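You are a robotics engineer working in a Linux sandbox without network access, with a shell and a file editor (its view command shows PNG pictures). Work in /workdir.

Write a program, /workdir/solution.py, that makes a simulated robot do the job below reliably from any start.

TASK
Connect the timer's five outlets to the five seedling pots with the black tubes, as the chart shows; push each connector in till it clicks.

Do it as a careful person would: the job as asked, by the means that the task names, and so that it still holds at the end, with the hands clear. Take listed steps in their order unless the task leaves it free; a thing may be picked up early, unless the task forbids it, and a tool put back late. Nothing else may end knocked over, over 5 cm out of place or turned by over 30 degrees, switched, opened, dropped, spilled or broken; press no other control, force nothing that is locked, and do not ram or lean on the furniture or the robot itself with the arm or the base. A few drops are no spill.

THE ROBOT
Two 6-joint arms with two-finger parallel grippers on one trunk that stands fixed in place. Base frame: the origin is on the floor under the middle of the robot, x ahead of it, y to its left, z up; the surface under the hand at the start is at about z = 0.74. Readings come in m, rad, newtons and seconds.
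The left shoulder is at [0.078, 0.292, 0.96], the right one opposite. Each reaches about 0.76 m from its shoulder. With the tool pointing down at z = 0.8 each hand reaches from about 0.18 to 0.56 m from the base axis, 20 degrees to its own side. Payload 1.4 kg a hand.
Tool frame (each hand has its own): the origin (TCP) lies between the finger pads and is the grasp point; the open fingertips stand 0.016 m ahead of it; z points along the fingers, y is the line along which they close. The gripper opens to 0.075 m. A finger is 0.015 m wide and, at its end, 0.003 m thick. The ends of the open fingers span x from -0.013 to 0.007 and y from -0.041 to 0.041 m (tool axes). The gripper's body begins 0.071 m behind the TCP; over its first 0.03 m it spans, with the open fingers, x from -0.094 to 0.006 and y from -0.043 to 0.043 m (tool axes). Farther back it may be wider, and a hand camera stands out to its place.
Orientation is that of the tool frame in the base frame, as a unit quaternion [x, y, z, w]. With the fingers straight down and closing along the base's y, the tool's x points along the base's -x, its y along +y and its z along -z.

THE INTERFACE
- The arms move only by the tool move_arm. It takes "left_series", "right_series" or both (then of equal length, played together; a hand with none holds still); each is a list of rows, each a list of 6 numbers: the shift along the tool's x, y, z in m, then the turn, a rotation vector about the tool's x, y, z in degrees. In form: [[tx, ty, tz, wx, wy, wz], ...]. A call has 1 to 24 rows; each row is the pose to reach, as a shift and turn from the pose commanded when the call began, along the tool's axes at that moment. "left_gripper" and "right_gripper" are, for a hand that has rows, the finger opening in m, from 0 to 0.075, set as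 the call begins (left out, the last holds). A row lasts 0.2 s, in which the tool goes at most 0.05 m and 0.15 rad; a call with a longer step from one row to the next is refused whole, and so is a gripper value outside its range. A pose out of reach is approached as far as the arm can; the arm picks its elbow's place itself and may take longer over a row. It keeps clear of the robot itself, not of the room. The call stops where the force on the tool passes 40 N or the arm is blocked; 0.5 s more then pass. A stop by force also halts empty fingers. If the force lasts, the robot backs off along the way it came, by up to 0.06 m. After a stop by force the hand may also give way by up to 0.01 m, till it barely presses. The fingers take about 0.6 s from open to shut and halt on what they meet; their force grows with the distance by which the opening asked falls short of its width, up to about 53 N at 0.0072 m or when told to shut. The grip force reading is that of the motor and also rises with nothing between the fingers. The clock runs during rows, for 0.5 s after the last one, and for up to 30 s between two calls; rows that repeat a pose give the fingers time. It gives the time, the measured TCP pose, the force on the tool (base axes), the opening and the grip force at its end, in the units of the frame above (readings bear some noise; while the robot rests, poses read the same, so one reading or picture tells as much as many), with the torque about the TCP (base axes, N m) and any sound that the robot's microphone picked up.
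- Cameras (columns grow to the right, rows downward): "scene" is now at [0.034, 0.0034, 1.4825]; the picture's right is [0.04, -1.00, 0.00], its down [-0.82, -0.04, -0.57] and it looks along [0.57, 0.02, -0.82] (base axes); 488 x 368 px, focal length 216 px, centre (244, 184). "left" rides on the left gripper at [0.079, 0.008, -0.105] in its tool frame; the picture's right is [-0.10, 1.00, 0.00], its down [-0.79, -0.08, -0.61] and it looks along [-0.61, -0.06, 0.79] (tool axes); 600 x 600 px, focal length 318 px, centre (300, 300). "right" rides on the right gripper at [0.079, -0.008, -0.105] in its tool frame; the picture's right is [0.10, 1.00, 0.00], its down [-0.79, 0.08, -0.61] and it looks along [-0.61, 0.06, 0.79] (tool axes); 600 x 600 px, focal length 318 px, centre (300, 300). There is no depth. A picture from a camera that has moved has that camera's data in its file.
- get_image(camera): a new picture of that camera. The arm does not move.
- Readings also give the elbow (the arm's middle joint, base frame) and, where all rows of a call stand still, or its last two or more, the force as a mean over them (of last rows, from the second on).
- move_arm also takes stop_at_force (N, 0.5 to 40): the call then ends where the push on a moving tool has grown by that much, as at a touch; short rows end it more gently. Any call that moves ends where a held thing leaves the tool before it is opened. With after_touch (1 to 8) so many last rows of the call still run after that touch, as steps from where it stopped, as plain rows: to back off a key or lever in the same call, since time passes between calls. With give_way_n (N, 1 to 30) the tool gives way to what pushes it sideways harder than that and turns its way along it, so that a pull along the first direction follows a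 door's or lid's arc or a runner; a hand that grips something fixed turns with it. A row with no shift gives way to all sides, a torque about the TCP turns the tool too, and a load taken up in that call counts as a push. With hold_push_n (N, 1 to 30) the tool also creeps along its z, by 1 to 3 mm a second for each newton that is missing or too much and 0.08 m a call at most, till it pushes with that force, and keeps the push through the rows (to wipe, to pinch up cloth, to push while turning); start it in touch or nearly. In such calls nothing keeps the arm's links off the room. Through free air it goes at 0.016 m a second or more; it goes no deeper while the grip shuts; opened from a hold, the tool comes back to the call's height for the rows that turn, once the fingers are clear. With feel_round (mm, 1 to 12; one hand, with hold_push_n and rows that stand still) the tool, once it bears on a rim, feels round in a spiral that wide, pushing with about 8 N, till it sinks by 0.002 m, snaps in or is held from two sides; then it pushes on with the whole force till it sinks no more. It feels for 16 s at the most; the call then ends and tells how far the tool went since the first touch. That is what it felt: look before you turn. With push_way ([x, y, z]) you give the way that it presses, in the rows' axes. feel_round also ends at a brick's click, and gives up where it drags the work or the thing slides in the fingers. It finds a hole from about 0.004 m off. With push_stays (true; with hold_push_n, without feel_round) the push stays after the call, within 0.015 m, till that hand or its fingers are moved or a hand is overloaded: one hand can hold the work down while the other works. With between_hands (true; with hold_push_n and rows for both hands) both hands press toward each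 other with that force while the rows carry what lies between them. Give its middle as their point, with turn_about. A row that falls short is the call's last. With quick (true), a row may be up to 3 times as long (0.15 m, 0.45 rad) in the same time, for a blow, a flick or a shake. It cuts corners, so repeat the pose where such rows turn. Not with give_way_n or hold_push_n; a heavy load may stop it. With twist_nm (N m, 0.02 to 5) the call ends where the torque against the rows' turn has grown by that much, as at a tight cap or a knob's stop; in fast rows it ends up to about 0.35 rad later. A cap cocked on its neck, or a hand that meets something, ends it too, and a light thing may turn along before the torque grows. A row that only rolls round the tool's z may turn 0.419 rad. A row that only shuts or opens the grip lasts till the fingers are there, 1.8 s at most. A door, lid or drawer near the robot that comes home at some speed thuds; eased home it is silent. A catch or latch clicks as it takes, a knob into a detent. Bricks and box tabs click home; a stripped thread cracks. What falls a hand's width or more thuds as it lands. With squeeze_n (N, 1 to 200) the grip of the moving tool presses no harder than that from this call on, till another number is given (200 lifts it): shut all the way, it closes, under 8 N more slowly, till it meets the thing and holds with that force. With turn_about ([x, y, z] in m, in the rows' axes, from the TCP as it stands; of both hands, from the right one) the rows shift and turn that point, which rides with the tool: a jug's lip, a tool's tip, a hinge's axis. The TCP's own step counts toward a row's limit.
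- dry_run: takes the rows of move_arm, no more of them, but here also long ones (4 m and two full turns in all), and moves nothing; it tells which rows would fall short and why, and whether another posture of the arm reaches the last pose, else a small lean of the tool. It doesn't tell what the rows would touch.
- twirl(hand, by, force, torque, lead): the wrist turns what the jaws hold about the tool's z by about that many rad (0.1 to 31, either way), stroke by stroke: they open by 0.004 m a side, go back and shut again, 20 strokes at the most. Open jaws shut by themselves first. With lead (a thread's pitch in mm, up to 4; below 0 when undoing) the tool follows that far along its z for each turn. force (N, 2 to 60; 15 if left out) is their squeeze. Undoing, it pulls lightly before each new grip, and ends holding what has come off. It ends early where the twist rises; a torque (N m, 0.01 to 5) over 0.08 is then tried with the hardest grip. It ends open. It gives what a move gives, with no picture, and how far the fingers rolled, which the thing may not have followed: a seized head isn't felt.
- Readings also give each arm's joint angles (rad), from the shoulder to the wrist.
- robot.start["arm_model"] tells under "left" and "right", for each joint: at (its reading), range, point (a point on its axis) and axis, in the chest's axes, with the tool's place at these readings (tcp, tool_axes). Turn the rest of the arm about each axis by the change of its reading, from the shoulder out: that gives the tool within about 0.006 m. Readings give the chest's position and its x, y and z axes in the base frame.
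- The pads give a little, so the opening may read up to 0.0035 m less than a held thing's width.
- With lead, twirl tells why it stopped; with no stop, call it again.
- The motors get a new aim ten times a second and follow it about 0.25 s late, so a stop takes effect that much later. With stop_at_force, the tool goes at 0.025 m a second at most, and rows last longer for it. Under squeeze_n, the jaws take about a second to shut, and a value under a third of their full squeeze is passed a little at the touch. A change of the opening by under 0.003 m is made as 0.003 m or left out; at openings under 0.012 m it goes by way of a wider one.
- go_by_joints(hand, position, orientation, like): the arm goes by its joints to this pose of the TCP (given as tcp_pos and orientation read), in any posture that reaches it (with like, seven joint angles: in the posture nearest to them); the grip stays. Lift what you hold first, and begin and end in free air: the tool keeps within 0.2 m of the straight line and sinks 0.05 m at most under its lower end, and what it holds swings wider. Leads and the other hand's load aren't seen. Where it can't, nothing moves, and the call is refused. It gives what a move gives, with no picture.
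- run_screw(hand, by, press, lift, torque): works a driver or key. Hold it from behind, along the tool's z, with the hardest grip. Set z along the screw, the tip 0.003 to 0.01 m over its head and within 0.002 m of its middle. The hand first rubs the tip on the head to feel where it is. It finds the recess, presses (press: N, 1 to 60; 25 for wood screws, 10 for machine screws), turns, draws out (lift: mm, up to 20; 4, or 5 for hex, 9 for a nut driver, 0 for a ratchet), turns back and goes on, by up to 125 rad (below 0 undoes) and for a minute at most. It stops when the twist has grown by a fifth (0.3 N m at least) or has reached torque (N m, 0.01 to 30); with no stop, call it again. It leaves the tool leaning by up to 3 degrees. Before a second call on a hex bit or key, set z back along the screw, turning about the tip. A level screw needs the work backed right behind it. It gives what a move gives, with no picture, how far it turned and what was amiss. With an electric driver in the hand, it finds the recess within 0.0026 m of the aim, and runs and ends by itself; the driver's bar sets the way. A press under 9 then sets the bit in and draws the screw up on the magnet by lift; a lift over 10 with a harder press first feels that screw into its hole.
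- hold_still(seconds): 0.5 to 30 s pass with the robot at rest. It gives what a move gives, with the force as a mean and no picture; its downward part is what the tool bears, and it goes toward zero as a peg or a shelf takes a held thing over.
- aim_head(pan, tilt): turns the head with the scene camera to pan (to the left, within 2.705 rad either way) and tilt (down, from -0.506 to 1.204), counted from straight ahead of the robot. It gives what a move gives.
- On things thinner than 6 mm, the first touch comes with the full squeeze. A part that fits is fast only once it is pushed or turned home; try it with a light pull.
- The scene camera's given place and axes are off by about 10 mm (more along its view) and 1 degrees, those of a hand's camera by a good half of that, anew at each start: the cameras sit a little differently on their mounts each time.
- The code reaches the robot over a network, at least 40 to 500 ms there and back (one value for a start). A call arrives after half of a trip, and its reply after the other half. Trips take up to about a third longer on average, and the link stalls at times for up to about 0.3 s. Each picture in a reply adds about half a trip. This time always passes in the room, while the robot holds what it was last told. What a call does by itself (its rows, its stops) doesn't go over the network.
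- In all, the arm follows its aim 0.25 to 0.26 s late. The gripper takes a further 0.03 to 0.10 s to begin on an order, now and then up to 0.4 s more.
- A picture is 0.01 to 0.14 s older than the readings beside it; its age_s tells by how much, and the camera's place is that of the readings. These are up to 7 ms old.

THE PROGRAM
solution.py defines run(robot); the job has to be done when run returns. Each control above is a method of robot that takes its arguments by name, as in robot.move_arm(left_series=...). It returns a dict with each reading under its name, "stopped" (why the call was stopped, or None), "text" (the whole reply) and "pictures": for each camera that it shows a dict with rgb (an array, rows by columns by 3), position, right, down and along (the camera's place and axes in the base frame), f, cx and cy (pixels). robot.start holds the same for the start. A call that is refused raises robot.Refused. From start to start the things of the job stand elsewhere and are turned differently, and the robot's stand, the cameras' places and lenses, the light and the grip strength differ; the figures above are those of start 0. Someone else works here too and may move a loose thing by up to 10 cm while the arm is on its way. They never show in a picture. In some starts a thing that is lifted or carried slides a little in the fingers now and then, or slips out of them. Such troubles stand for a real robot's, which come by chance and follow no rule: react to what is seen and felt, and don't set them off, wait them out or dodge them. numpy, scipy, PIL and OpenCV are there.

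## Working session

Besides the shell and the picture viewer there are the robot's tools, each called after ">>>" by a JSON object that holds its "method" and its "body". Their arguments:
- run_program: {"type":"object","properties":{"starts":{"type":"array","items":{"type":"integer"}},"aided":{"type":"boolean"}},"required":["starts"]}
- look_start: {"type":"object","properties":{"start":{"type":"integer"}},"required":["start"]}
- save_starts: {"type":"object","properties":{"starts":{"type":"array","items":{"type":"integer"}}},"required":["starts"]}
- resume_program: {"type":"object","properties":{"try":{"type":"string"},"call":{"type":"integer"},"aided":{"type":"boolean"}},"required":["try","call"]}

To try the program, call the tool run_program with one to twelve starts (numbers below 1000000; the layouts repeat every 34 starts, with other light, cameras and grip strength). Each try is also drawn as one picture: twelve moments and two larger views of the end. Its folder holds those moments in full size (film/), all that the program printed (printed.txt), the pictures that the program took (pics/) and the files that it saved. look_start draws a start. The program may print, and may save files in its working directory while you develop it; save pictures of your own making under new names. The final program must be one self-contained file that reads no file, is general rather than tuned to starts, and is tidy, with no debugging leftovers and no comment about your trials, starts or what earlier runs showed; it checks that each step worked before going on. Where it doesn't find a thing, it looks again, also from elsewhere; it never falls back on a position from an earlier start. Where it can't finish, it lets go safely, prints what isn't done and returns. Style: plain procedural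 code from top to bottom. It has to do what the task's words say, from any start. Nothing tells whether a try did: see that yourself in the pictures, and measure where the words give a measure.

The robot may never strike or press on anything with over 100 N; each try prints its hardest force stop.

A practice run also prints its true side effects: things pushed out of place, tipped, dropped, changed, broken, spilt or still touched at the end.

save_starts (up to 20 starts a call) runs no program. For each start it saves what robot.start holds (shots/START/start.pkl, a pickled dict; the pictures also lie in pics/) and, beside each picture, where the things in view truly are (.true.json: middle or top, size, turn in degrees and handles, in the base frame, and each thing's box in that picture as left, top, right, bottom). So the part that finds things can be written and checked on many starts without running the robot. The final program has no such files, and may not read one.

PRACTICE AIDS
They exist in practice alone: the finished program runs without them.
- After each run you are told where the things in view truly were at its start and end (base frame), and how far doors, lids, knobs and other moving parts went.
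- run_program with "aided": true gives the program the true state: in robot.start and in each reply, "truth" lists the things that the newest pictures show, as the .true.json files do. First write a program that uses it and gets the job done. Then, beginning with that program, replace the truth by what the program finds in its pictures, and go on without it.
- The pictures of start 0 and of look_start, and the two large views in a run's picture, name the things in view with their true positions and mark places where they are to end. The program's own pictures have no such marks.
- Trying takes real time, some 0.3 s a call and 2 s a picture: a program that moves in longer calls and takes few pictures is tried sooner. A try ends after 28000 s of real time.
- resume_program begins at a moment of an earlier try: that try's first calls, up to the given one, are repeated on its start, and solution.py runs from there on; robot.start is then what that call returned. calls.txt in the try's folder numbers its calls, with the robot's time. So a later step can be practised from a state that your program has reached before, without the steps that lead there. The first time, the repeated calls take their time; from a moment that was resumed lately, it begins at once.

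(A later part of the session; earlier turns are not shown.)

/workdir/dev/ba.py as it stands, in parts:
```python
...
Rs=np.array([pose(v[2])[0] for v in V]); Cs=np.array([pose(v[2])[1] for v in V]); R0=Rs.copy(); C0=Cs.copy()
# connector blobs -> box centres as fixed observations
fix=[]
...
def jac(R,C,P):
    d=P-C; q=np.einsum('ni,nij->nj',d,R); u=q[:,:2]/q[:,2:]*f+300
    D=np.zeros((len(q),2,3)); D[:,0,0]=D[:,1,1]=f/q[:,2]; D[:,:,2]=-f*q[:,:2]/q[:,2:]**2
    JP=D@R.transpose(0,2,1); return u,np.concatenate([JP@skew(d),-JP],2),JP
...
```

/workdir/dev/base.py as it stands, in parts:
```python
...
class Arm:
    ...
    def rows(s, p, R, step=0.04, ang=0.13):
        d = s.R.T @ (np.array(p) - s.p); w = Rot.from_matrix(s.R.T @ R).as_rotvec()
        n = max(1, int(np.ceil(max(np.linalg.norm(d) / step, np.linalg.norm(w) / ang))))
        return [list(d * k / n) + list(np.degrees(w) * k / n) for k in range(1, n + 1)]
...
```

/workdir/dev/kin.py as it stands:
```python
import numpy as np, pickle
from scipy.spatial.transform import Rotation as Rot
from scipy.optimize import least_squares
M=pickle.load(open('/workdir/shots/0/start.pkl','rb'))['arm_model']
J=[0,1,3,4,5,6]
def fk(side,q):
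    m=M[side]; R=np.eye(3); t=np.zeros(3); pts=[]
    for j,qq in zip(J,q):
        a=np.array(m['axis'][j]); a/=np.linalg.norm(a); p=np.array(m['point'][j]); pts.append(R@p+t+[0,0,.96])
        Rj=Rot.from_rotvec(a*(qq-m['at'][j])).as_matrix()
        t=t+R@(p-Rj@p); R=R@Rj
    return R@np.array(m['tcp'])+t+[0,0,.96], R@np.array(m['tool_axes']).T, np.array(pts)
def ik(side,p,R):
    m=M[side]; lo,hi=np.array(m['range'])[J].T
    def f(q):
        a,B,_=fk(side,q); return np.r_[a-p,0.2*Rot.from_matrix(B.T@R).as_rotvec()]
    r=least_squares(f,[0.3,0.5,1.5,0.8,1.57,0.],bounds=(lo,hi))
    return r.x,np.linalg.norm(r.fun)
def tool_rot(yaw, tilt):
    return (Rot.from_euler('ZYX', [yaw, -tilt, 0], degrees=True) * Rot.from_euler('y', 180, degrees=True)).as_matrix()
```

```bash
cd /workdir; cat > dev/anchor.py <<'EOF'
import numpy as np, cv2, pickle, itertools, json
from scipy.spatial.transform import Rotation as Rot
from scipy.optimize import least_squares
np.set_printoptions(precision=4,suppress=True,linewidth=200)
V=[]
for s in (0,34):
    o=pickle.load(open(f'/workdir/runs/005_start{s}/out.pkl','rb'))
    V+=[(s,)+x for x in o if x[0]!='scene']
Rs,Cs,X,cnt=pickle.load(open('/workdir/tmp/ba.pkl','rb'))
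T=[t for t in json.load(open('/workdir/shots/0/pics/000_scene.true.json'))['things'] if t['name']=='tube connector']
f=317.9
def proj(R,C,P):
    q=(P-C)@R; return q[...,:2]/q[...,2:]*f+300
D=np.array([[np.cos(a),np.sin(a)] for a in np.arange(24)*np.pi/12])
obs=[]
for i,v in enumerate(V):
    if cnt[i]<50: continue
    im=cv2.resize(v[2]['rgb'],None,fx=3,fy=3,interpolation=cv2.INTER_LINEAR).astype(float)
    o=im[...,0]-im[...,2]
    m=((o>70)&(im[...,1]>0.35*im[...,0])).astype(np.uint8)
    n,lab,st,ce=cv2.connectedComponentsWithStats(m)
    for k,t in enumerate(T):
        if k in (2,6): continue
        if (np.array(t['centre'])-Cs[i])@Rs[i][:,2]<0.03: continue
        u=proj(Rs[i],Cs[i],np.array(t['centre']))
        if u.min()<50 or u[0]>550 or u[1]>255: continue
        j=1+np.argmin(np.linalg.norm(ce[1:]/3-u,axis=1)+1e3*(st[1:,4]<900))
        if np.linalg.norm(ce[j]/3-u)>25 or st[j,0]<3 or st[j,1]<3 or st[j,0]+st[j,2]>1795: continue
        p=(np.argwhere(lab==j)[:,::-1]+0.5)/3
        obs.append((i,k,(p@D.T).max(0)+0.15))
print(len(obs))
def model(s):
    front,rear,end,ew,eh,nr,tip=s
    P=[(a*.007,y,b*.006) for a in (-1,1) for b in (-1,1) for y in (front,rear)]+[(a*ew,end,b*eh) for a in (-1,1) for b in (-1,1)]+[(nr*np.cos(a),tip,nr*np.sin(a)) for a in np.arange(12)*np.pi/6]
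    return np.array(P)
c0=np.array([.45,0,.76])
def fun(x):
    Rg=Rot.from_rotvec(x[:3]).as_matrix(); M=model(x[7:14]); r=[]
    for i,k,h in obs:
        P=M@Rot.from_euler('z',T[k]['yaw']+x[15+3*k]*1000,degrees=True).as_matrix().T+T[k]['centre']+np.r_[x[16+3*k:18+3*k],0]
        r.append((proj(Rg@Rs[i],c0+x[3:6]+(1+x[6])*Rg@(Cs[i]-c0),P)@D.T).max(0)-h+x[14])
    return np.r_[np.concatenate(r),x[15:]/0.0003*3]
s=least_squares(fun,np.r_[np.zeros(7),.011,-.011,-.021,.0035,.0035,.0025,.021,0,np.zeros(30)],loss='soft_l1',f_scale=0.7,x_scale='jac')
x=s.x; print(np.degrees(x[:3]),x[3:7],x[7:15],np.median(np.abs(s.fun))); print(x[15:].reshape(-1,3))
Rg=Rot.from_rotvec(x[:3]).as_matrix()
Rs=Rg@Rs; Cs=c0+x[3:6]+(1+x[6])*(Cs-c0)@Rg.T; X=c0+x[3:6]+(1+x[6])*(X-c0)@Rg.T
pickle.dump((Rs,Cs,X,cnt),open('/workdir/tmp/ba2.pkl','wb'))
np.set_printoptions(precision=1)
for i in list(range(0,92)):
    p=V[i][2]; R0=np.c_[p['right'],p['down'],p['along']]
    if cnt[i]>45 and (i<46 or i%3==0): print(i,V[i][0],V[i][1],cnt[i],(np.array(V[i][3][V[i][1]+'_tcp_pos'])*100).round(),Rot.from_matrix(Rs[i]@R0.T).as_rotvec(degrees=True),(Cs[i]-p['position'])*1000)
EOF
time python3 dev/anchor.py
```

```text
47
[ 0.9758  2.1389 -0.9211] [ 0.0013  0.0034 -0.0123  0.0336] [ 0.007  -0.0039 -0.0197  0.0034  0.0021  0.002   0.0239 -1.5023] 0.40509639919241636
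[[ 0.     -0.     -0.    ]
 [-0.      0.     -0.    ]
 [ 0.      0.      0.    ]
 [ 0.     -0.     -0.    ]
 [ 0.     -0.0001  0.0006]
 [-0.     -0.0001 -0.0001]
 [ 0.      0.     -0.    ]
 [ 0.0001  0.0001  0.0001]
 [-0.0003  0.0002 -0.0003]
 [ 0.0001 -0.      0.    ]]
0 0 left 89 [42. 36. 92.] [-1.1  3.4 -1.8] [-2.2 11.5  4.5]
1 0 left 64 [42. 27. 92.] [-0.1  3.5 -1.8] [-2.3 12.4  4.5]
2 0 left 92 [42. 18. 92.] [ 1.   3.5 -1.8] [-1.8 13.8  5.3]
3 0 left 123 [42.  9. 92.] [ 2.   3.4 -1.8] [-0.9 14.6  4.4]
4 0 left 152 [42.  0. 92.] [ 2.8  3.1 -1.7] [-0.3 15.5  2.2]
5 0 left 163 [42.  0. 84.] [ 3.7  3.2 -1.7] [-0.4 18.5 -3.2]
6 0 left 97 [42.  9. 85.] [ 3.1  3.4 -1.9] [-3.1 16.1 -1.8]
7 0 left 55 [42. 18. 85.] [ 2.1  3.8 -1.8] [-3.7 13.8 -0.4]
8 0 left 67 [42. 27. 85.] [ 0.8  3.8 -1.9] [-4.  11.9 -1. ]
9 0 left 95 [42. 36. 85.] [-0.4  3.5 -1.9] [-3.5  8.5 -1.7]
10 0 left 103 [46. 36. 83.] [-0.2  3.5 -1.6] [-3.4 10.  -3.3]
11 0 left 55 [47. 27. 83.] [ 0.7  3.8 -1.8] [-3.7 12.7 -2.5]
12 0 left 50 [47. 18. 83.] [ 2.   3.7 -1.7] [-3.  14.5 -2.3]
13 0 left 49 [47.  9. 83.] [ 3.   3.5 -1.7] [-1.7 17.1 -3.2]
14 0 left 127 [47. -0. 83.] [ 3.7  3.1 -1.7] [-0.4 19.  -4.9]
15 0 left 120 [45. -0. 86.] [ 3.4  2.7 -1.9] [ 2.8 17.4 -1.7]
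16 0 left 160 [45.  9. 86.] [ 2.6  3.1 -1.9] [ 2.2 16.7 -0.3]
17 0 left 150 [45. 18. 86.] [ 1.6  3.2 -1.9] [ 1.7 14.9  0.1]
18 0 left 131 [45. 27. 86.] [ 0.5  3.2 -1.9] [ 1.9 13.1 -1. ]
19 0 left 117 [45. 36. 87.] [-0.7  2.9 -1.9] [ 2.4 10.9 -1.9]
22 0 left 48 [41. 20. 86.] [ 0.6  2.8 -1.3] [-12.3  -4.4  -5.9]
24 0 right 69 [ 42. -17.  92.] [ 0.8  1.4 -1.2] [-1.6 -5.3  6.4]
25 0 right 119 [42. -8. 92.] [ 0.3  1.5 -1.2] [-0.4 -5.1  5.7]
26 0 right 115 [42.  1. 92.] [-0.1  1.4 -1.2] [ 0.8 -4.6  4.2]
27 0 right 101 [43.  4. 92.] [-0.1  1.4 -1.2] [ 1.4 -5.2  3. ]
28 0 right 91 [42.  3. 84.] [-0.3  1.6 -0.8] [-1.1 -6.7  0.6]
29 0 right 141 [42. -5. 85.] [ 0.1  1.6 -0.6] [-3.6 -6.2  2. ]
30 0 right 129 [ 42. -15.  85.] [ 0.5  1.5 -0.6] [-4.1 -5.5  3.3]
31 0 right 86 [ 42. -23.  84.] [ 1.1  1.4 -0.6] [-4.9 -4.5  3.4]
32 0 right 51 [ 42. -33.  85.] [ 1.8  1.2 -0.5] [-3.9 -3.9  2.8]
34 0 right 75 [ 47. -23.  83.] [ 1.3  1.4 -0.4] [-4.8 -6.   2.9]
35 0 right 104 [ 47. -14.  84.] [ 0.7  1.5 -0.5] [-3.8 -7.   2.7]
36 0 right 119 [47. -5. 84.] [ 0.3  1.6 -0.5] [-2.6 -7.6  1.9]
37 0 right 55 [47.  3. 84.] [-0.1  1.6 -0.6] [-1.1 -8.1  0.6]
38 0 right 64 [45.  3. 86.] [-0.3  1.7 -0.7] [-1.7 -7.5  1.1]
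39 0 right 71 [45. -6. 86.] [-0.   1.8 -0.8] [-2.7 -7.4  3.4]
40 0 right 48 [ 45. -15.  86.] [ 0.6  1.6 -0.7] [-3.3 -7.2  2.7]
48 34 left 84 [42. 18. 92.] [ 0.9  3.4 -2. ] [ 7.4 11.6  8.7]
51 34 left 177 [42.  0. 84.] [ 3.7  3.1 -1.9] [ 7.1 16.3  3.2]
54 34 left 53 [42. 27. 85.] [ 0.8  3.7 -2.1] [3.5 9.5 5.8]
57 34 left 54 [47. 27. 83.] [ 0.8  3.7 -2. ] [ 3.4 10.7  5. ]
60 34 left 139 [47.  0. 84.] [ 3.7  3.1 -1.9] [ 6.5 16.3  2.8]
63 34 left 168 [45. 18. 87.] [ 1.5  3.2 -2.2] [8.3 9.5 6.1]
72 34 right 100 [42.  1. 92.] [-0.2  1.4 -2. ] [ 17.8  -4.3 -16.8]
75 34 right 135 [42. -5. 84.] [ 0.2  1.5 -1.3] [ 19.8  -6.3 -12.5]
84 34 right 63 [45.  4. 86.] [-0.2  1.7 -1.4] [ 17.9   1.4 -15.4]
real	0m4.034s
user	0m5.133s
sys	0m0.533s
```

```bash
cd /workdir; cat > dev/ba2.py <<'EOF'
exec(open('/workdir/dev/ba.py').read().split('# connector blobs')[0])
Rs,Cs,X,cnt=pickle.load(open('/workdir/tmp/ba2.pkl','rb'))
def tri(t):
    A=np.zeros((3,3));b=np.zeros(3)
    for i,u in t:
        d=Rs[i]@np.r_[(u+0.25-300)/f,1]; d/=np.linalg.norm(d); M=np.eye(3)-np.outer(d,d); A+=M; b+=M@Cs[i]
    return np.linalg.solve(A+1e-9*np.eye(3),b)
X=np.array([tri(t) for t in tracks])
ok=(X[:,0]>0.2)&(X[:,0]<0.9)&(np.abs(X[:,2]-0.9)<0.25)
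tracks=[t for t,k in zip(tracks,ok) if k]; X=X[ok]
ci=np.array([i for t in tracks for i,u in t]); pi=np.array([k for k,t in enumerate(tracks) for _ in t]); U=np.array([u for t in tracks for i,u in t])+0.25
n=len(V); I=np.zeros((4,4)); I[:,0]=f; I[:,1:3]=300; gi=ci//23
def skew(v):
    S=np.zeros(v.shape[:-1]+(3,3)); S[...,0,1]=-v[...,2];S[...,0,2]=v[...,1];S[...,1,0]=v[...,2];S[...,1,2]=-v[...,0];S[...,2,0]=-v[...,1];S[...,2,1]=v[...,0]; return S
Ra,Ca=Rs.copy(),Cs.copy()
for it in range(25):
    R,C,P,K=Rs[ci],Cs[ci],X[pi],I[gi]
    d=P-C; q=np.einsum('ni,nij->nj',d,R); x=q[:,:2]/q[:,2:]; r2_=(x**2).sum(1,keepdims=True); u=x*(1+K[:,3:]*r2_)*K[:,:1]+K[:,1:3]
    D=np.zeros((len(q),2,3)); D[:,0,0]=D[:,1,1]=f/q[:,2]; D[:,:,2]=-f*q[:,:2]/q[:,2:]**2
    Jp=D@R.transpose(0,2,1); Jc=np.concatenate([Jp@skew(d),-Jp],2); Jk=np.zeros((len(q),2,4)); Jk[:,:,0]=x; Jk[:,0,1]=Jk[:,1,2]=1; Jk[:,:,3]=x*r2_*f
    r=u-U; e=np.linalg.norm(r,axis=1); sc=max(0.5,2*0.8**it); w=1/np.sqrt(1+(e/sc)**2)/0.3
    m=len(ci); N=6*n+3*len(X); rows=np.repeat(np.arange(2*m),13); cols=np.repeat(np.c_[ci[:,None]*6+np.arange(6),6*n+pi[:,None]*3+np.arange(3),N+gi[:,None]*4+np.arange(4)],2,0).ravel()
    J=sp.csr_matrix(((np.concatenate([Jc,Jp,Jk],2)*w[:,None,None]).ravel(),(rows,cols)),shape=(2*m,N+16)); res=(r*w[:,None]).ravel()
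    W=np.tile(np.r_[[1/.05]*3,[1/.02]*3],n); J=sp.vstack([J,sp.diags(W,shape=(6*n,N+16))]); res=np.r_[res,np.c_[Rot.from_matrix(Rs@Ra.transpose(0,2,1)).as_rotvec(),Cs-Ca].ravel()*W]
    H=(J.T@J).tocsc(); dx=-spl.spsolve(H+sp.diags(H.diagonal()*1e-8+1e-3),J.T@res)
    Rs=Rot.from_rotvec(dx[:6*n].reshape(n,6)[:,:3]).as_matrix()@Rs; Cs=Cs+dx[:6*n].reshape(n,6)[:,3:]; X=X+np.clip(dx[6*n:N].reshape(-1,3),-.02,.02); I+=dx[N:].reshape(4,4)
print(np.median(e),(e<1).mean()); print(I)
EOF
python3 dev/ba2.py; cat > dev/ov.py <<'EOF'
exec(open('/workdir/dev/anchor.py').read().split("D=np.array")[0].replace('ba.pkl','ba2.pkl'))
tiles=[]
for i,k in ((7,8),(11,8),(19,8),(22,8),(31,9),(35,9),(31,7),(9,4)):
    t=T[k]; P=np.array(list(itertools.product((-.007,.007),(-.021,0,.021),(-.006,.006))))@Rot.from_euler('z',t['yaw'],degrees=True).as_matrix().T+t['centre']
    u=proj(Rs[i],Cs[i],P); c=u.mean(0).astype(int)-50
    im=cv2.warpAffine(V[i][2]['rgb'],np.array([[4,0,-4*c[0]+1.5],[0,4,-4*c[1]+1.5]],float),(400,400),flags=cv2.INTER_CUBIC)
    for a in (u-c)*4: cv2.circle(im,tuple(int(z) for z in a),2,(0,0,255),-1)
    tiles.append(im[::-1,::-1])
cv2.imwrite('/workdir/tmp/a.png',np.vstack([np.hstack(tiles[:4]),np.hstack(tiles[4:])])[...,::-1])
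EOF
python3 dev/ov.py
```

```text
0.230583445888416 0.8137623297322687
[[317.6058 300.1269 300.0234  -0.    ]
 [317.4015 299.8235 299.7846   0.0003]
 [317.5692 300.0759 299.7756  -0.0001]
 [317.6209 299.8145 299.6726  -0.0003]]
```

View /workdir/tmp/a.png

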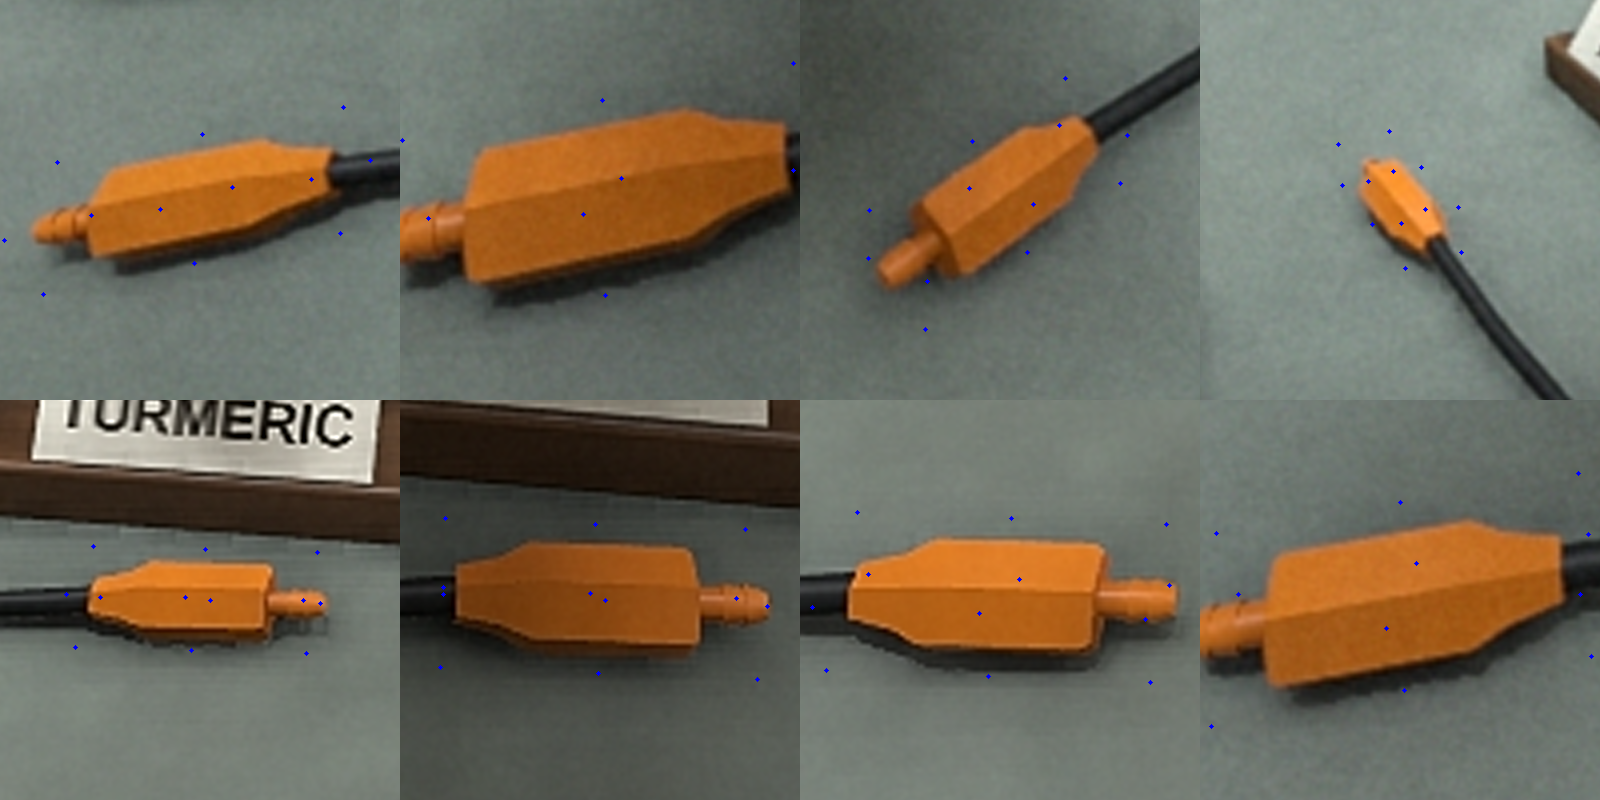

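```bash
cd /workdir; python3 - <<'EOF'
s=open('dev/anchor.py').read()
a=s.index("    P=[(a*.007"); b=s.index("    return np.array(P)")
s=s[:a]+"    A=np.arange(6)*np.pi/3\n    P=[(eh*np.cos(a),y,eh*np.sin(a)) for a in A for y in (front,rear)]+[(ew*np.cos(a),end,ew*np.sin(a)) for a in A]+[(nr*np.cos(a),tip,nr*np.sin(a)) for a in np.arange(12)*np.pi/6]\n"+s[b:]
s=s.replace(".0035,.0035,.0025",".004,.007,.0025").replace("and (i<46 or i%3==0)","and i%12==0")
open('dev/anchor.py','w').write(s)
EOF
python3 dev/anchor.py
cat > dev/ortho.py <<'EOF'
exec(open('/workdir/dev/anchor.py').read().split("D=np.array")[0].replace('ba.pkl','ba2.pkl'))
import matplotlib; matplotlib.use('Agg'); import matplotlib.pyplot as plt
fig,ax=plt.subplots(3,1,figsize=(16,12))
m=(X[:,0]>.5)&(X[:,0]<.66)&(X[:,2]<.87)
ax[0].plot(-X[m,1],X[m,0],'.');ax[1].plot(-X[m,1],X[m,2],'.');ax[2].plot(X[m,0],X[m,2],'.')
for a in ax: a.grid(); a.set_aspect('equal')
plt.tight_layout(); plt.savefig('/workdir/tmp/a.png')
EOF
python3 dev/ortho.py
```

```text
47
[ 0.9517  2.2451 -0.928 ] [ 0.0013  0.0035 -0.0123  0.0328] [ 0.0112 -0.0091 -0.0189  0.0034  0.0069  0.0013  0.0229  0.0377] 0.2787269123383199
[[ 0.     -0.     -0.    ]
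 [-0.      0.     -0.    ]
 [-0.     -0.      0.    ]
 [-0.      0.     -0.    ]
 [-0.     -0.0001  0.0006]
 [ 0.     -0.     -0.0001]
 [ 0.     -0.      0.    ]
 [ 0.0001  0.0001  0.0001]
 [-0.0001  0.0001 -0.0003]
 [ 0.0001 -0.0001  0.    ]]
0 0 left 89 [42. 36. 92.] [-1.1  3.5 -1.8] [-1.6 11.5  4.3]
12 0 left 50 [47. 18. 83.] [ 2.   3.8 -1.7] [-2.7 14.5 -2.3]
24 0 right 69 [ 42. -17.  92.] [ 0.8  1.5 -1.2] [-1.  -5.   6.4]
36 0 right 119 [47. -5. 84.] [ 0.3  1.7 -0.5] [-2.3 -7.4  1.9]
48 34 left 84 [42. 18. 92.] [ 0.9  3.5 -2.1] [ 8.  11.6  8.5]
60 34 left 139 [47.  0. 84.] [ 3.7  3.2 -1.9] [ 6.8 16.4  2.7]
72 34 right 100 [42.  1. 92.] [-0.2  1.5 -2. ] [ 18.3  -4.1 -16.9]
84 34 right 63 [45.  4. 86.] [-0.3  1.8 -1.4] [ 18.3   1.6 -15.4]Traceback (most recent call last):
  File "/workdir/dev/ortho.py", line 2, in <module>
    import matplotlib; matplotlib.use('Agg'); import matplotlib.pyplot as plt
    ^^^^^^^^^^^^^^^^^
ModuleNotFoundError: No module named 'matplotlib'
```

```bash
cd /workdir; cat > dev/ortho.py <<'EOF'
exec(open('/workdir/dev/anchor.py').read().split("D=np.array")[0].replace('ba.pkl','ba2.pkl'))
MS=[]
for v in V:
    g=cv2.cvtColor(v[2]['rgb'],cv2.COLOR_RGB2GRAY); im=cv2.GaussianBlur(v[2]['rgb'],(0,0),1.5).astype(int)
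    dark=((im.max(2)<85)&(im.max(2)-im.min(2)<14)).astype(np.uint8); dark[:245]=0
    n,lab=cv2.connectedComponents(cv2.morphologyEx(dark,cv2.MORPH_OPEN,np.ones((5,5),np.uint8)))
    MS.append(cv2.dilate((lab==lab[540,300]).astype(np.uint8),np.ones((7,7),np.uint8)))
def sample(P,views,maxd=0.3):
    out=[]
    for i in views:
        if cnt[i]<40: continue
        u=(proj(Rs[i],Cs[i],P)-.5).astype(np.float32)
        im=cv2.remap(V[i][2]['rgb'],u[...,0],u[...,1],cv2.INTER_LINEAR).astype(float)
        m=cv2.remap(MS[i],u[...,0],u[...,1],cv2.INTER_NEAREST,borderValue=1)
        im[(m>0)|(np.linalg.norm(P-Cs[i],axis=-1)>maxd)]=np.nan; out.append(im)
    return np.array(out)
if __name__=='__main__':
    import warnings; warnings.simplefilter('ignore')
    ys=np.arange(.40,-.32,-.0004); rows=[]
    Y,Z=np.meshgrid(ys,np.arange(.84,.735,-.0004))
    for x in (.515,.525,.535,.545):
        rows.append(np.nan_to_num(np.nanmedian(sample(np.stack([Y*0+x,Y,Z],-1),range(46,92)),0)))
    Y,Xx=np.meshgrid(ys,np.arange(.6,.49,-.0004))
    rows.append(np.nan_to_num(np.nanmedian(sample(np.stack([Xx,Y,Y*0+.75],-1),range(46,92)),0)))
    cv2.imwrite('/workdir/tmp/a.png',np.vstack(rows)[...,::-1].astype(np.uint8))
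EOF
python3 dev/ortho.py
```

```text
(no output)
```

View /workdir/tmp/a.png

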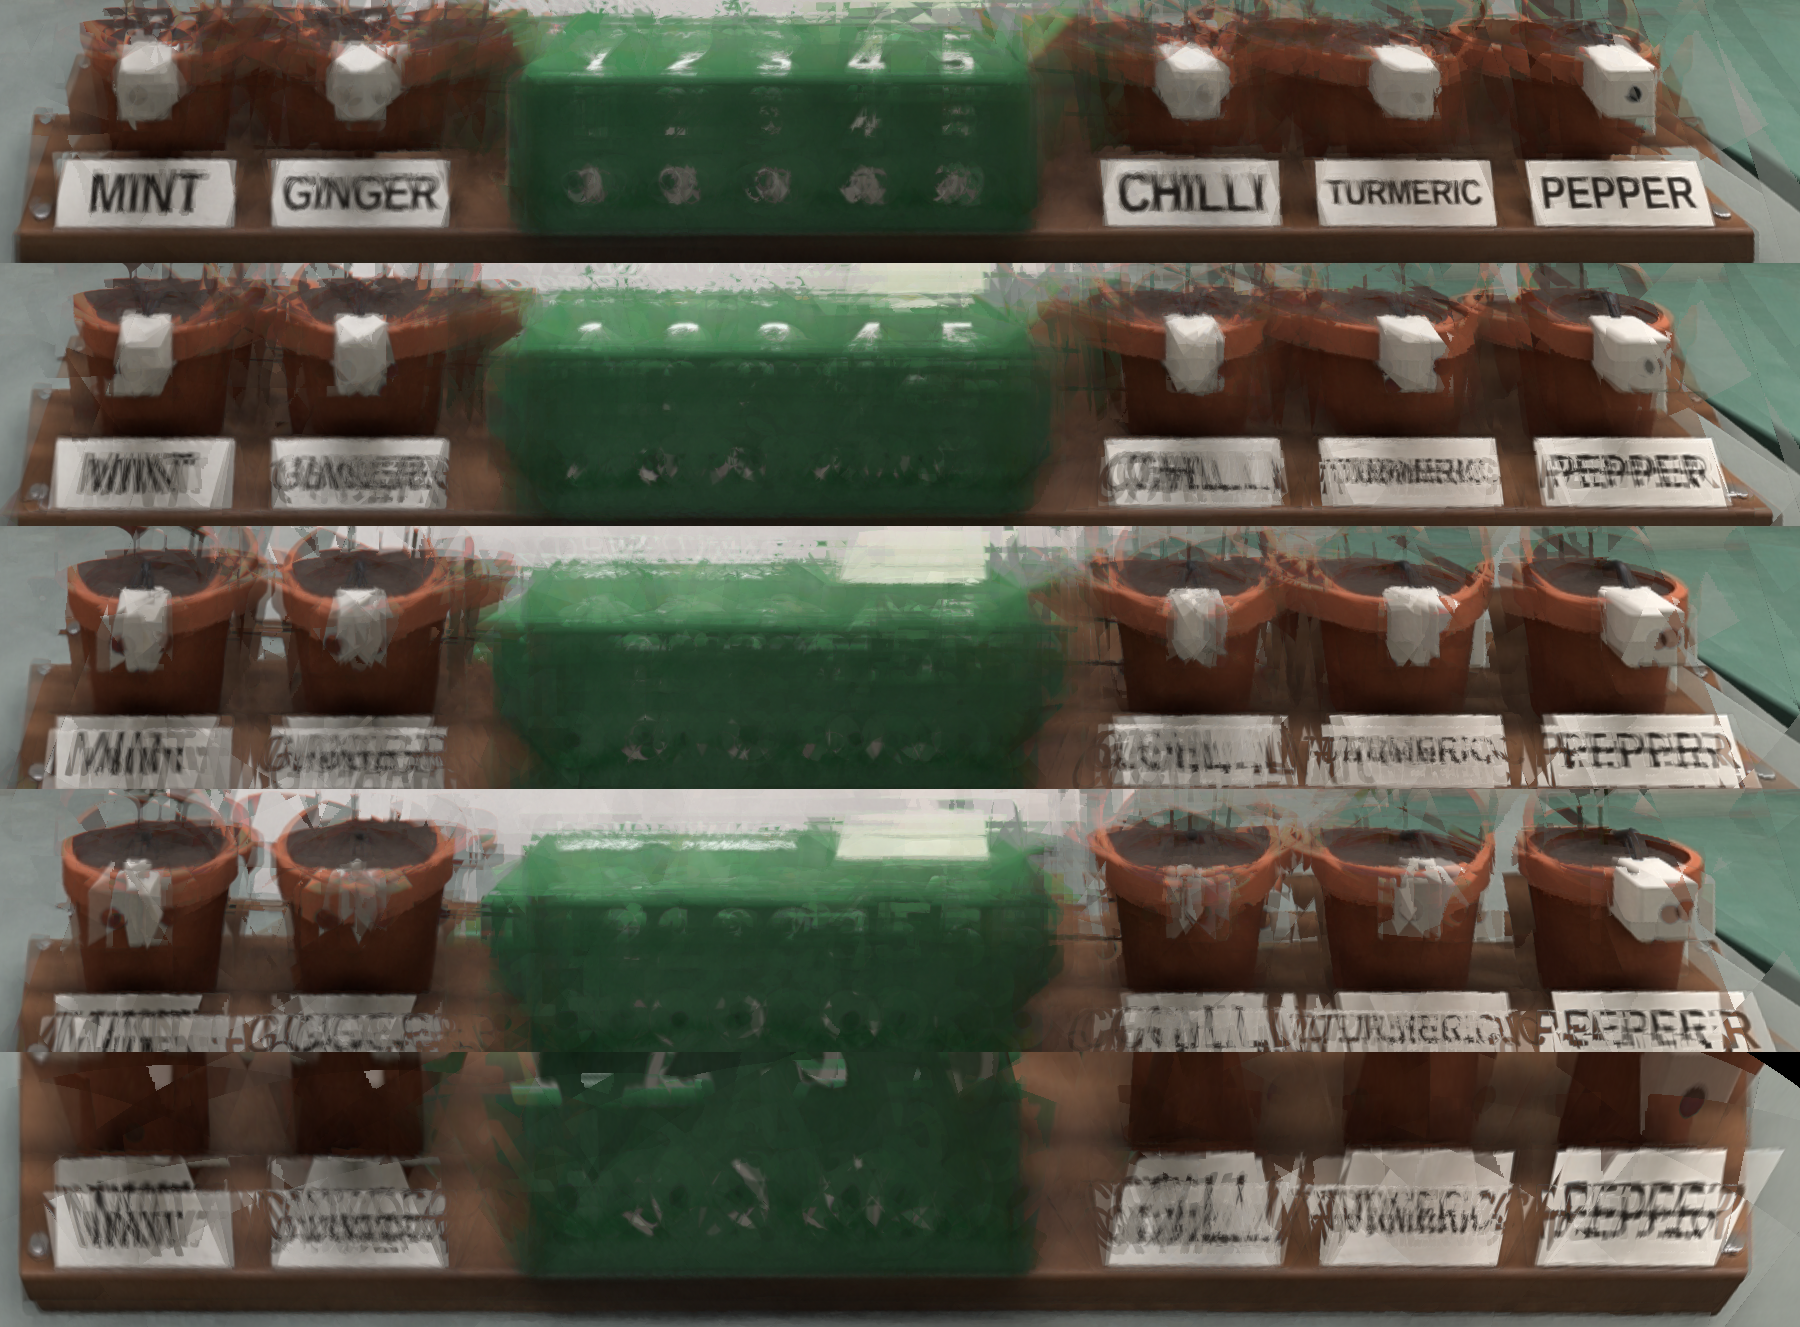

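```bash
cd /workdir; cat > dev/fitboard.py <<'EOF'
__name__='x'
exec(open('/workdir/dev/ortho.py').read())
import warnings; warnings.simplefilter('ignore')
from scipy.ndimage import map_coordinates
views=[i for i in range(92) if cnt[i]>45]
G={i:np.log(cv2.GaussianBlur(V[i][2]['rgb'].astype(np.float32),(0,0),0.6).min(2)+10) for i in views}
def circle(c,r,n=16):
    a=np.arange(n)*2*np.pi/n; d=np.c_[0*a,np.cos(a),np.sin(a)]; return np.array(c)+r*d,d
def rect(c,u,v,w,h,nu=8,nv=3):
    P=[];N=[]
    for s in (-1,1):
        for t in np.linspace(-.85,.85,nu): P.append(c+u*w*t+s*v*h);N.append(s*v)
        for t in np.linspace(-.7,.7,nv): P.append(c+v*h*t+s*u*w);N.append(s*u)
    return np.array(P),np.array(N)
def fit(name,fun,x0,pol,rng=(8,5,3,2,2)):
    x=np.array(x0,float)
    for R in rng:
        P,N=fun(x); O=[]
        for i in views:
            if np.linalg.norm(P.mean(0)-Cs[i])>0.28 or (P.mean(0)-Cs[i])@Rs[i][:,2]<.05: continue
            u=proj(Rs[i],Cs[i],P); t=proj(Rs[i],Cs[i],P+1e-4*np.cross(N,fun.normal(x)))-u; n=np.c_[-t[:,1],t[:,0]]; n/=np.linalg.norm(n,axis=1)[:,None]
            n*=np.sign(((proj(Rs[i],Cs[i],P+1e-4*N)-u)*n).sum(1))[:,None]
            s=np.arange(-R-1,R+1.01,.25); q=u[:,None]+s[None,:,None]*n[:,None]-.5
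            g=np.exp(map_coordinates(G[i],[q[...,1],q[...,0]],order=1)); d=-pol*(g[:,4:]-g[:,:-4]); k=d.argmax(1)
            ok=(map_coordinates(MS[i],[q[...,1],q[...,0]],order=0,cval=1).max(1)==0)&(d.max(1)>0.15*g.mean(1))
            O.append((i,ok,n,(u*n).sum(1)+s[2:-2][k]))
        def res(x):
            P,N=fun(x); return np.concatenate([((proj(Rs[i],Cs[i],P)*n).sum(1)-b)[ok] for i,ok,n,b in O])
        r=least_squares(res,x,loss='cauchy',f_scale=0.6,x_scale='jac'); x=r.x
    print(name,x,len(r.fun),np.median(np.abs(r.fun)).round(2)); return x
ex=np.array([1.,0,0]);ey=np.array([0,1.,0]);ez=np.array([0,0,1.])
for k in range(5):
    g=lambda x:circle(x[:3],x[3]); g.normal=lambda x:ex
    x=fit('ring',g,[.510,.092+.037*(2-k),.768,.008],1,(6,4,3,2,2)); fit(' hole',g,np.r_[x[:3],.0027],-1,(2,2))
for y in (.342,.256,-.077,-.163,-.249):
    g=lambda x:rect(x[:3],ey,ex*np.cos(x[5])+ez*np.sin(x[5]),x[3],x[4]); g.normal=lambda x:np.cross(ey,ex*np.cos(x[5])+ez*np.sin(x[5]))
    fit('label',g,[.521,y,.759,.036,.012,.8],1)
    g=lambda x:circle(x[:3],x[3]); g.normal=lambda x:ex
    x=fit(' sockhole',g,[.510,y,.803,.003],-1,(6,4,3,2,2))
    def g(x):
        P,N=rect(x[:3],ey,ez,x[3],x[4]); m=N[:,2]<-.5; return P[m],N[m]
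    def g2(p): return g(np.r_[p[0],x[1],p[1]+.012,.011,.012])
    g2.normal=lambda x:ex
    fit('  bottom',g2,[x[0],x[2]-.009],1,(5,3,2))
rows=[]
Y,Z=np.meshgrid(np.arange(.37,.0,-.0002),np.arange(.83,.735,-.0002))
rows.append(np.nan_to_num(np.nanmedian(sample(np.stack([Y*0+.5105,Y,Z],-1),range(46,92),.22),0)))
rows.append(np.nan_to_num(np.nanmedian(sample(np.stack([Y*0+.5105,Y-.31,Z],-1),range(0,92),.22),0)))
cv2.imwrite('/workdir/tmp/a.png',np.clip(np.vstack(rows)[...,::-1]*1.3,0,255).astype(np.uint8))
EOF
python3 dev/fitboard.py
```

```text
bash:  1517 Killed                     python3 dev/fitboard.py
```

View /workdir/tmp/a.png

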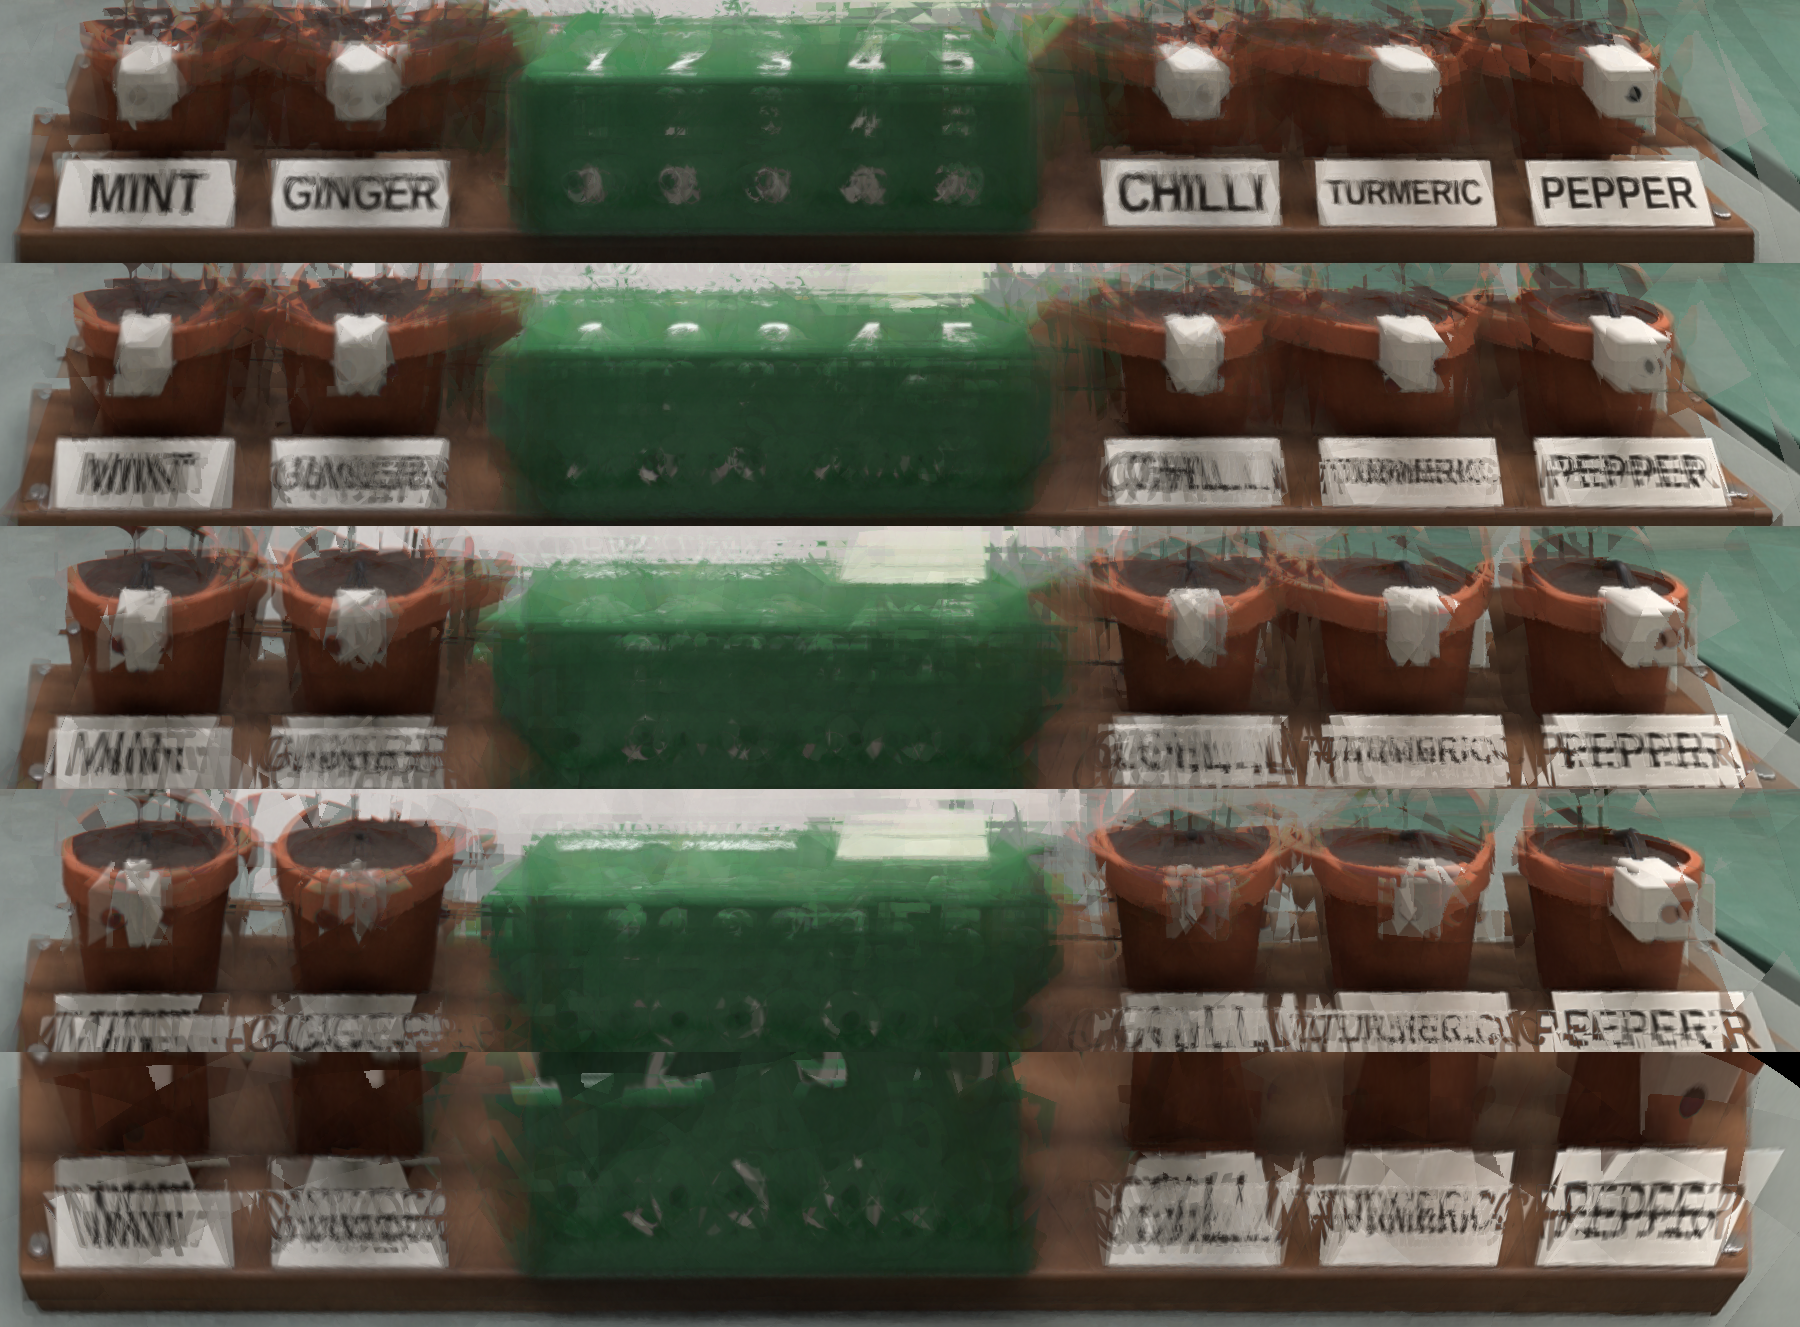

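```bash
cd /workdir; free -g | head -2; python3 - <<'EOF'
s=open('dev/fitboard.py').read()
s=s[:s.index("rows=[]\nY,Z")]
open('dev/fitboard.py','w').write(s)
EOF
python3 -u dev/fitboard.py
```

```text
               total        used        free      shared  buff/cache   available
Mem:               3           0           3           0           0           3
ring [0.5042 0.1621 0.7748 0.0092] 410 0.25
 hole [0.5038 0.1622 0.7748 0.003 ] 403 0.23
ring [0.5041 0.1259 0.7749 0.0092] 406 0.25
 hole [0.5038 0.1259 0.7749 0.003 ] 406 0.22
ring [0.5042 0.0897 0.7749 0.0091] 442 0.25
 hole [0.5037 0.0897 0.775  0.003 ] 455 0.22
ring [0.5042 0.0534 0.7749 0.0091] 370 0.24
 hole [0.5037 0.0534 0.7749 0.003 ] 362 0.24
ring [0.5042 0.0172 0.775  0.0092] 415 0.25
 hole [0.5038 0.0172 0.7749 0.003 ] 400 0.23
label [0.5162 0.3418 0.7625 0.0353 0.0111 0.9298] 310 0.25
 sockhole [0.5038 0.3418 0.8071 0.003 ] 243 0.24
  bottom [0.5053 0.7973] 101 0.24
label [0.5162 0.256  0.7625 0.0354 0.0111 0.9468] 399 0.25
 sockhole [0.5039 0.256  0.8071 0.003 ] 319 0.25
  bottom [0.5049 0.7976] 160 0.28
label [ 0.516  -0.0764  0.7627  0.0352  0.011   0.9522] 520 0.25
 sockhole [ 0.5038 -0.0764  0.8072  0.0031] 386 0.25
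  bottom [0.5052 0.7976] 202 0.26
label [ 0.516  -0.1619  0.7627  0.0352  0.011   0.9553] 339 0.24
 sockhole [ 0.5039 -0.1619  0.8071  0.0031] 212 0.24
  bottom [0.5052 0.7976] 122 0.26
label [ 0.5159 -0.2474  0.7627  0.0351  0.011   0.9418] 207 0.24
 sockhole [ 0.5038 -0.2474  0.8071  0.0031] 112 0.24
  bottom [0.5053 0.7974] 62 0.48
```

```bash
cd /workdir; cat > dev/fitkin.py <<'EOF'
exec(open('/workdir/dev/anchor.py').read().split("D=np.array")[0].replace('ba.pkl','ba2.pkl'))
import sys; sys.path.insert(0,'/workdir/dev')
from kin import *
np.set_printoptions(precision=2)
for g in range(4):
    idx=[i for i in range(23*g,23*g+23) if cnt[i]>35]; side=V[idx[0]][1]
    Q=[np.array(V[i][3][side+'_joint angles'])[J] for i in idx]
    if g<2:
        e=[fk(side,q)[0]-V[i][3][side+'_tcp_pos'] for i,q in zip(idx,Q)]; print('model vs read',np.mean(e,0)*1000,np.std(e,0)*1000)
    def res(x,full):
        r=[]
        for i,q in zip(idx,Q):
            p=V[i][2]; R0=np.c_[p['right'],p['down'],p['along']]
            a,A,pts=fk(side,q); dq=x[:6].copy()
            if full:
                rr=lambda k:np.linalg.norm((a-pts[0])[:2])-np.linalg.norm((pts[k]-pts[0])[:2])
                dq[1]+=x[12]*(rr(1)-.4); dq[2]+=x[13]*(rr(2)-.25); dq[3]+=x[14]*(rr(3)-.05)
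            b,B,_=fk(side,q+dq)
            Rc=B@Rot.from_rotvec(x[9:12]).as_matrix()@A.T@R0; c=b+B@(A.T@(p['position']-a)+x[6:9])
            r+=list(Rot.from_matrix(Rc@Rs[i].T).as_rotvec(degrees=True)/0.15)+list((c-Cs[i])*1000/0.7)
        return np.r_[r,x[:6]/.04,x[6:9]/.01,x[9:12]/.012,x[12:]/.1]
    for full in (0,1):
        s=least_squares(res,np.zeros(15),args=(full,),loss='soft_l1'); x=s.x; r=s.fun[:-15].reshape(-1,6)*[.15,.15,.15,.7,.7,.7]
        print(V[idx[0]][0],side,len(idx),'dq',np.degrees(x[:6]),'dc',x[6:9]*1000,'dr',np.degrees(x[9:12]),x[12:],'rms',np.sqrt((r**2).mean(0)),'max',np.abs(r).max(0))
EOF
python3 dev/fitkin.py
```

```text
model vs read [-0.02 -0.07  0.1 ] [0.2  0.27 0.26]
0 left 23 dq [-0.68  2.29 -2.41  3.9  -0.69 -2.41] dc [ 2.36  5.79 -0.14] dr [-0.06 -0.02  0.07] [0. 0. 0.] rms [0.31 0.66 0.1  0.98 2.73 1.85] max [0.64 2.25 0.28 2.31 8.15 5.69]
0 left 23 dq [-0.52  2.   -2.7   4.19 -0.71 -2.27] dc [1.89 6.79 1.64] dr [-0.14 -0.07  0.06] [-0.03  0.18 -0.03] rms [0.29 0.54 0.1  1.16 2.52 2.2 ] max [0.62 1.84 0.27 2.86 7.94 8.27]
model vs read [-0.08  0.13 -0.13] [0.25 0.28 0.33]
0 right 18 dq [-0.96  0.95 -0.56  1.6  -1.16  0.36] dc [-0.1  -1.74 -5.04] dr [-0.27 -0.6   0.02] [0. 0. 0.] rms [0.19 0.11 0.1  0.75 0.66 0.79] max [0.48 0.2  0.31 1.87 1.65 1.54]
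0 right 18 dq [-0.86  0.63 -0.39  1.5  -0.96  0.43] dc [-0.62 -1.91 -4.28] dr [-0.36 -0.39  0.02] [ 0.03  0.04 -0.01] rms [0.17 0.09 0.11 0.72 0.63 0.66] max [0.38 0.14 0.29 1.67 1.6  1.19]
34 left 23 dq [-0.73  2.25 -2.45  3.99 -0.68 -2.6 ] dc [-7.27  3.28 -2.52] dr [ 0.11 -0.13  0.12] [0. 0. 0.] rms [0.31 0.61 0.1  0.97 2.45 1.64] max [0.63 2.12 0.28 2.19 6.69 4.99]
34 left 23 dq [-0.58  1.9  -2.65  4.24 -0.7  -2.46] dc [-8.02  4.21 -0.59] dr [ 0.03 -0.15  0.12] [-0.02  0.18 -0.03] rms [0.29 0.48 0.1  1.09 2.3  2.03] max [0.59 1.68 0.28 2.55 6.96 7.86]
34 right 15 dq [-1.01  1.13 -0.74  1.62 -1.06  0.95] dc [-13.05  -2.37  17.63] dr [-0.18 -0.66  0.14] [0. 0. 0.] rms [0.21 0.11 0.09 0.5  0.71 0.75] max [0.46 0.22 0.15 0.95 1.41 1.91]
34 right 15 dq [-0.88  0.71 -0.52  1.44 -0.84  1.04] dc [-13.74  -2.63  18.76] dr [-0.22 -0.38  0.14] [ 0.03  0.07 -0.03] rms [0.17 0.09 0.11 0.51 0.62 0.6 ] max [0.31 0.13 0.16 1.05 1.32 1.44]
```

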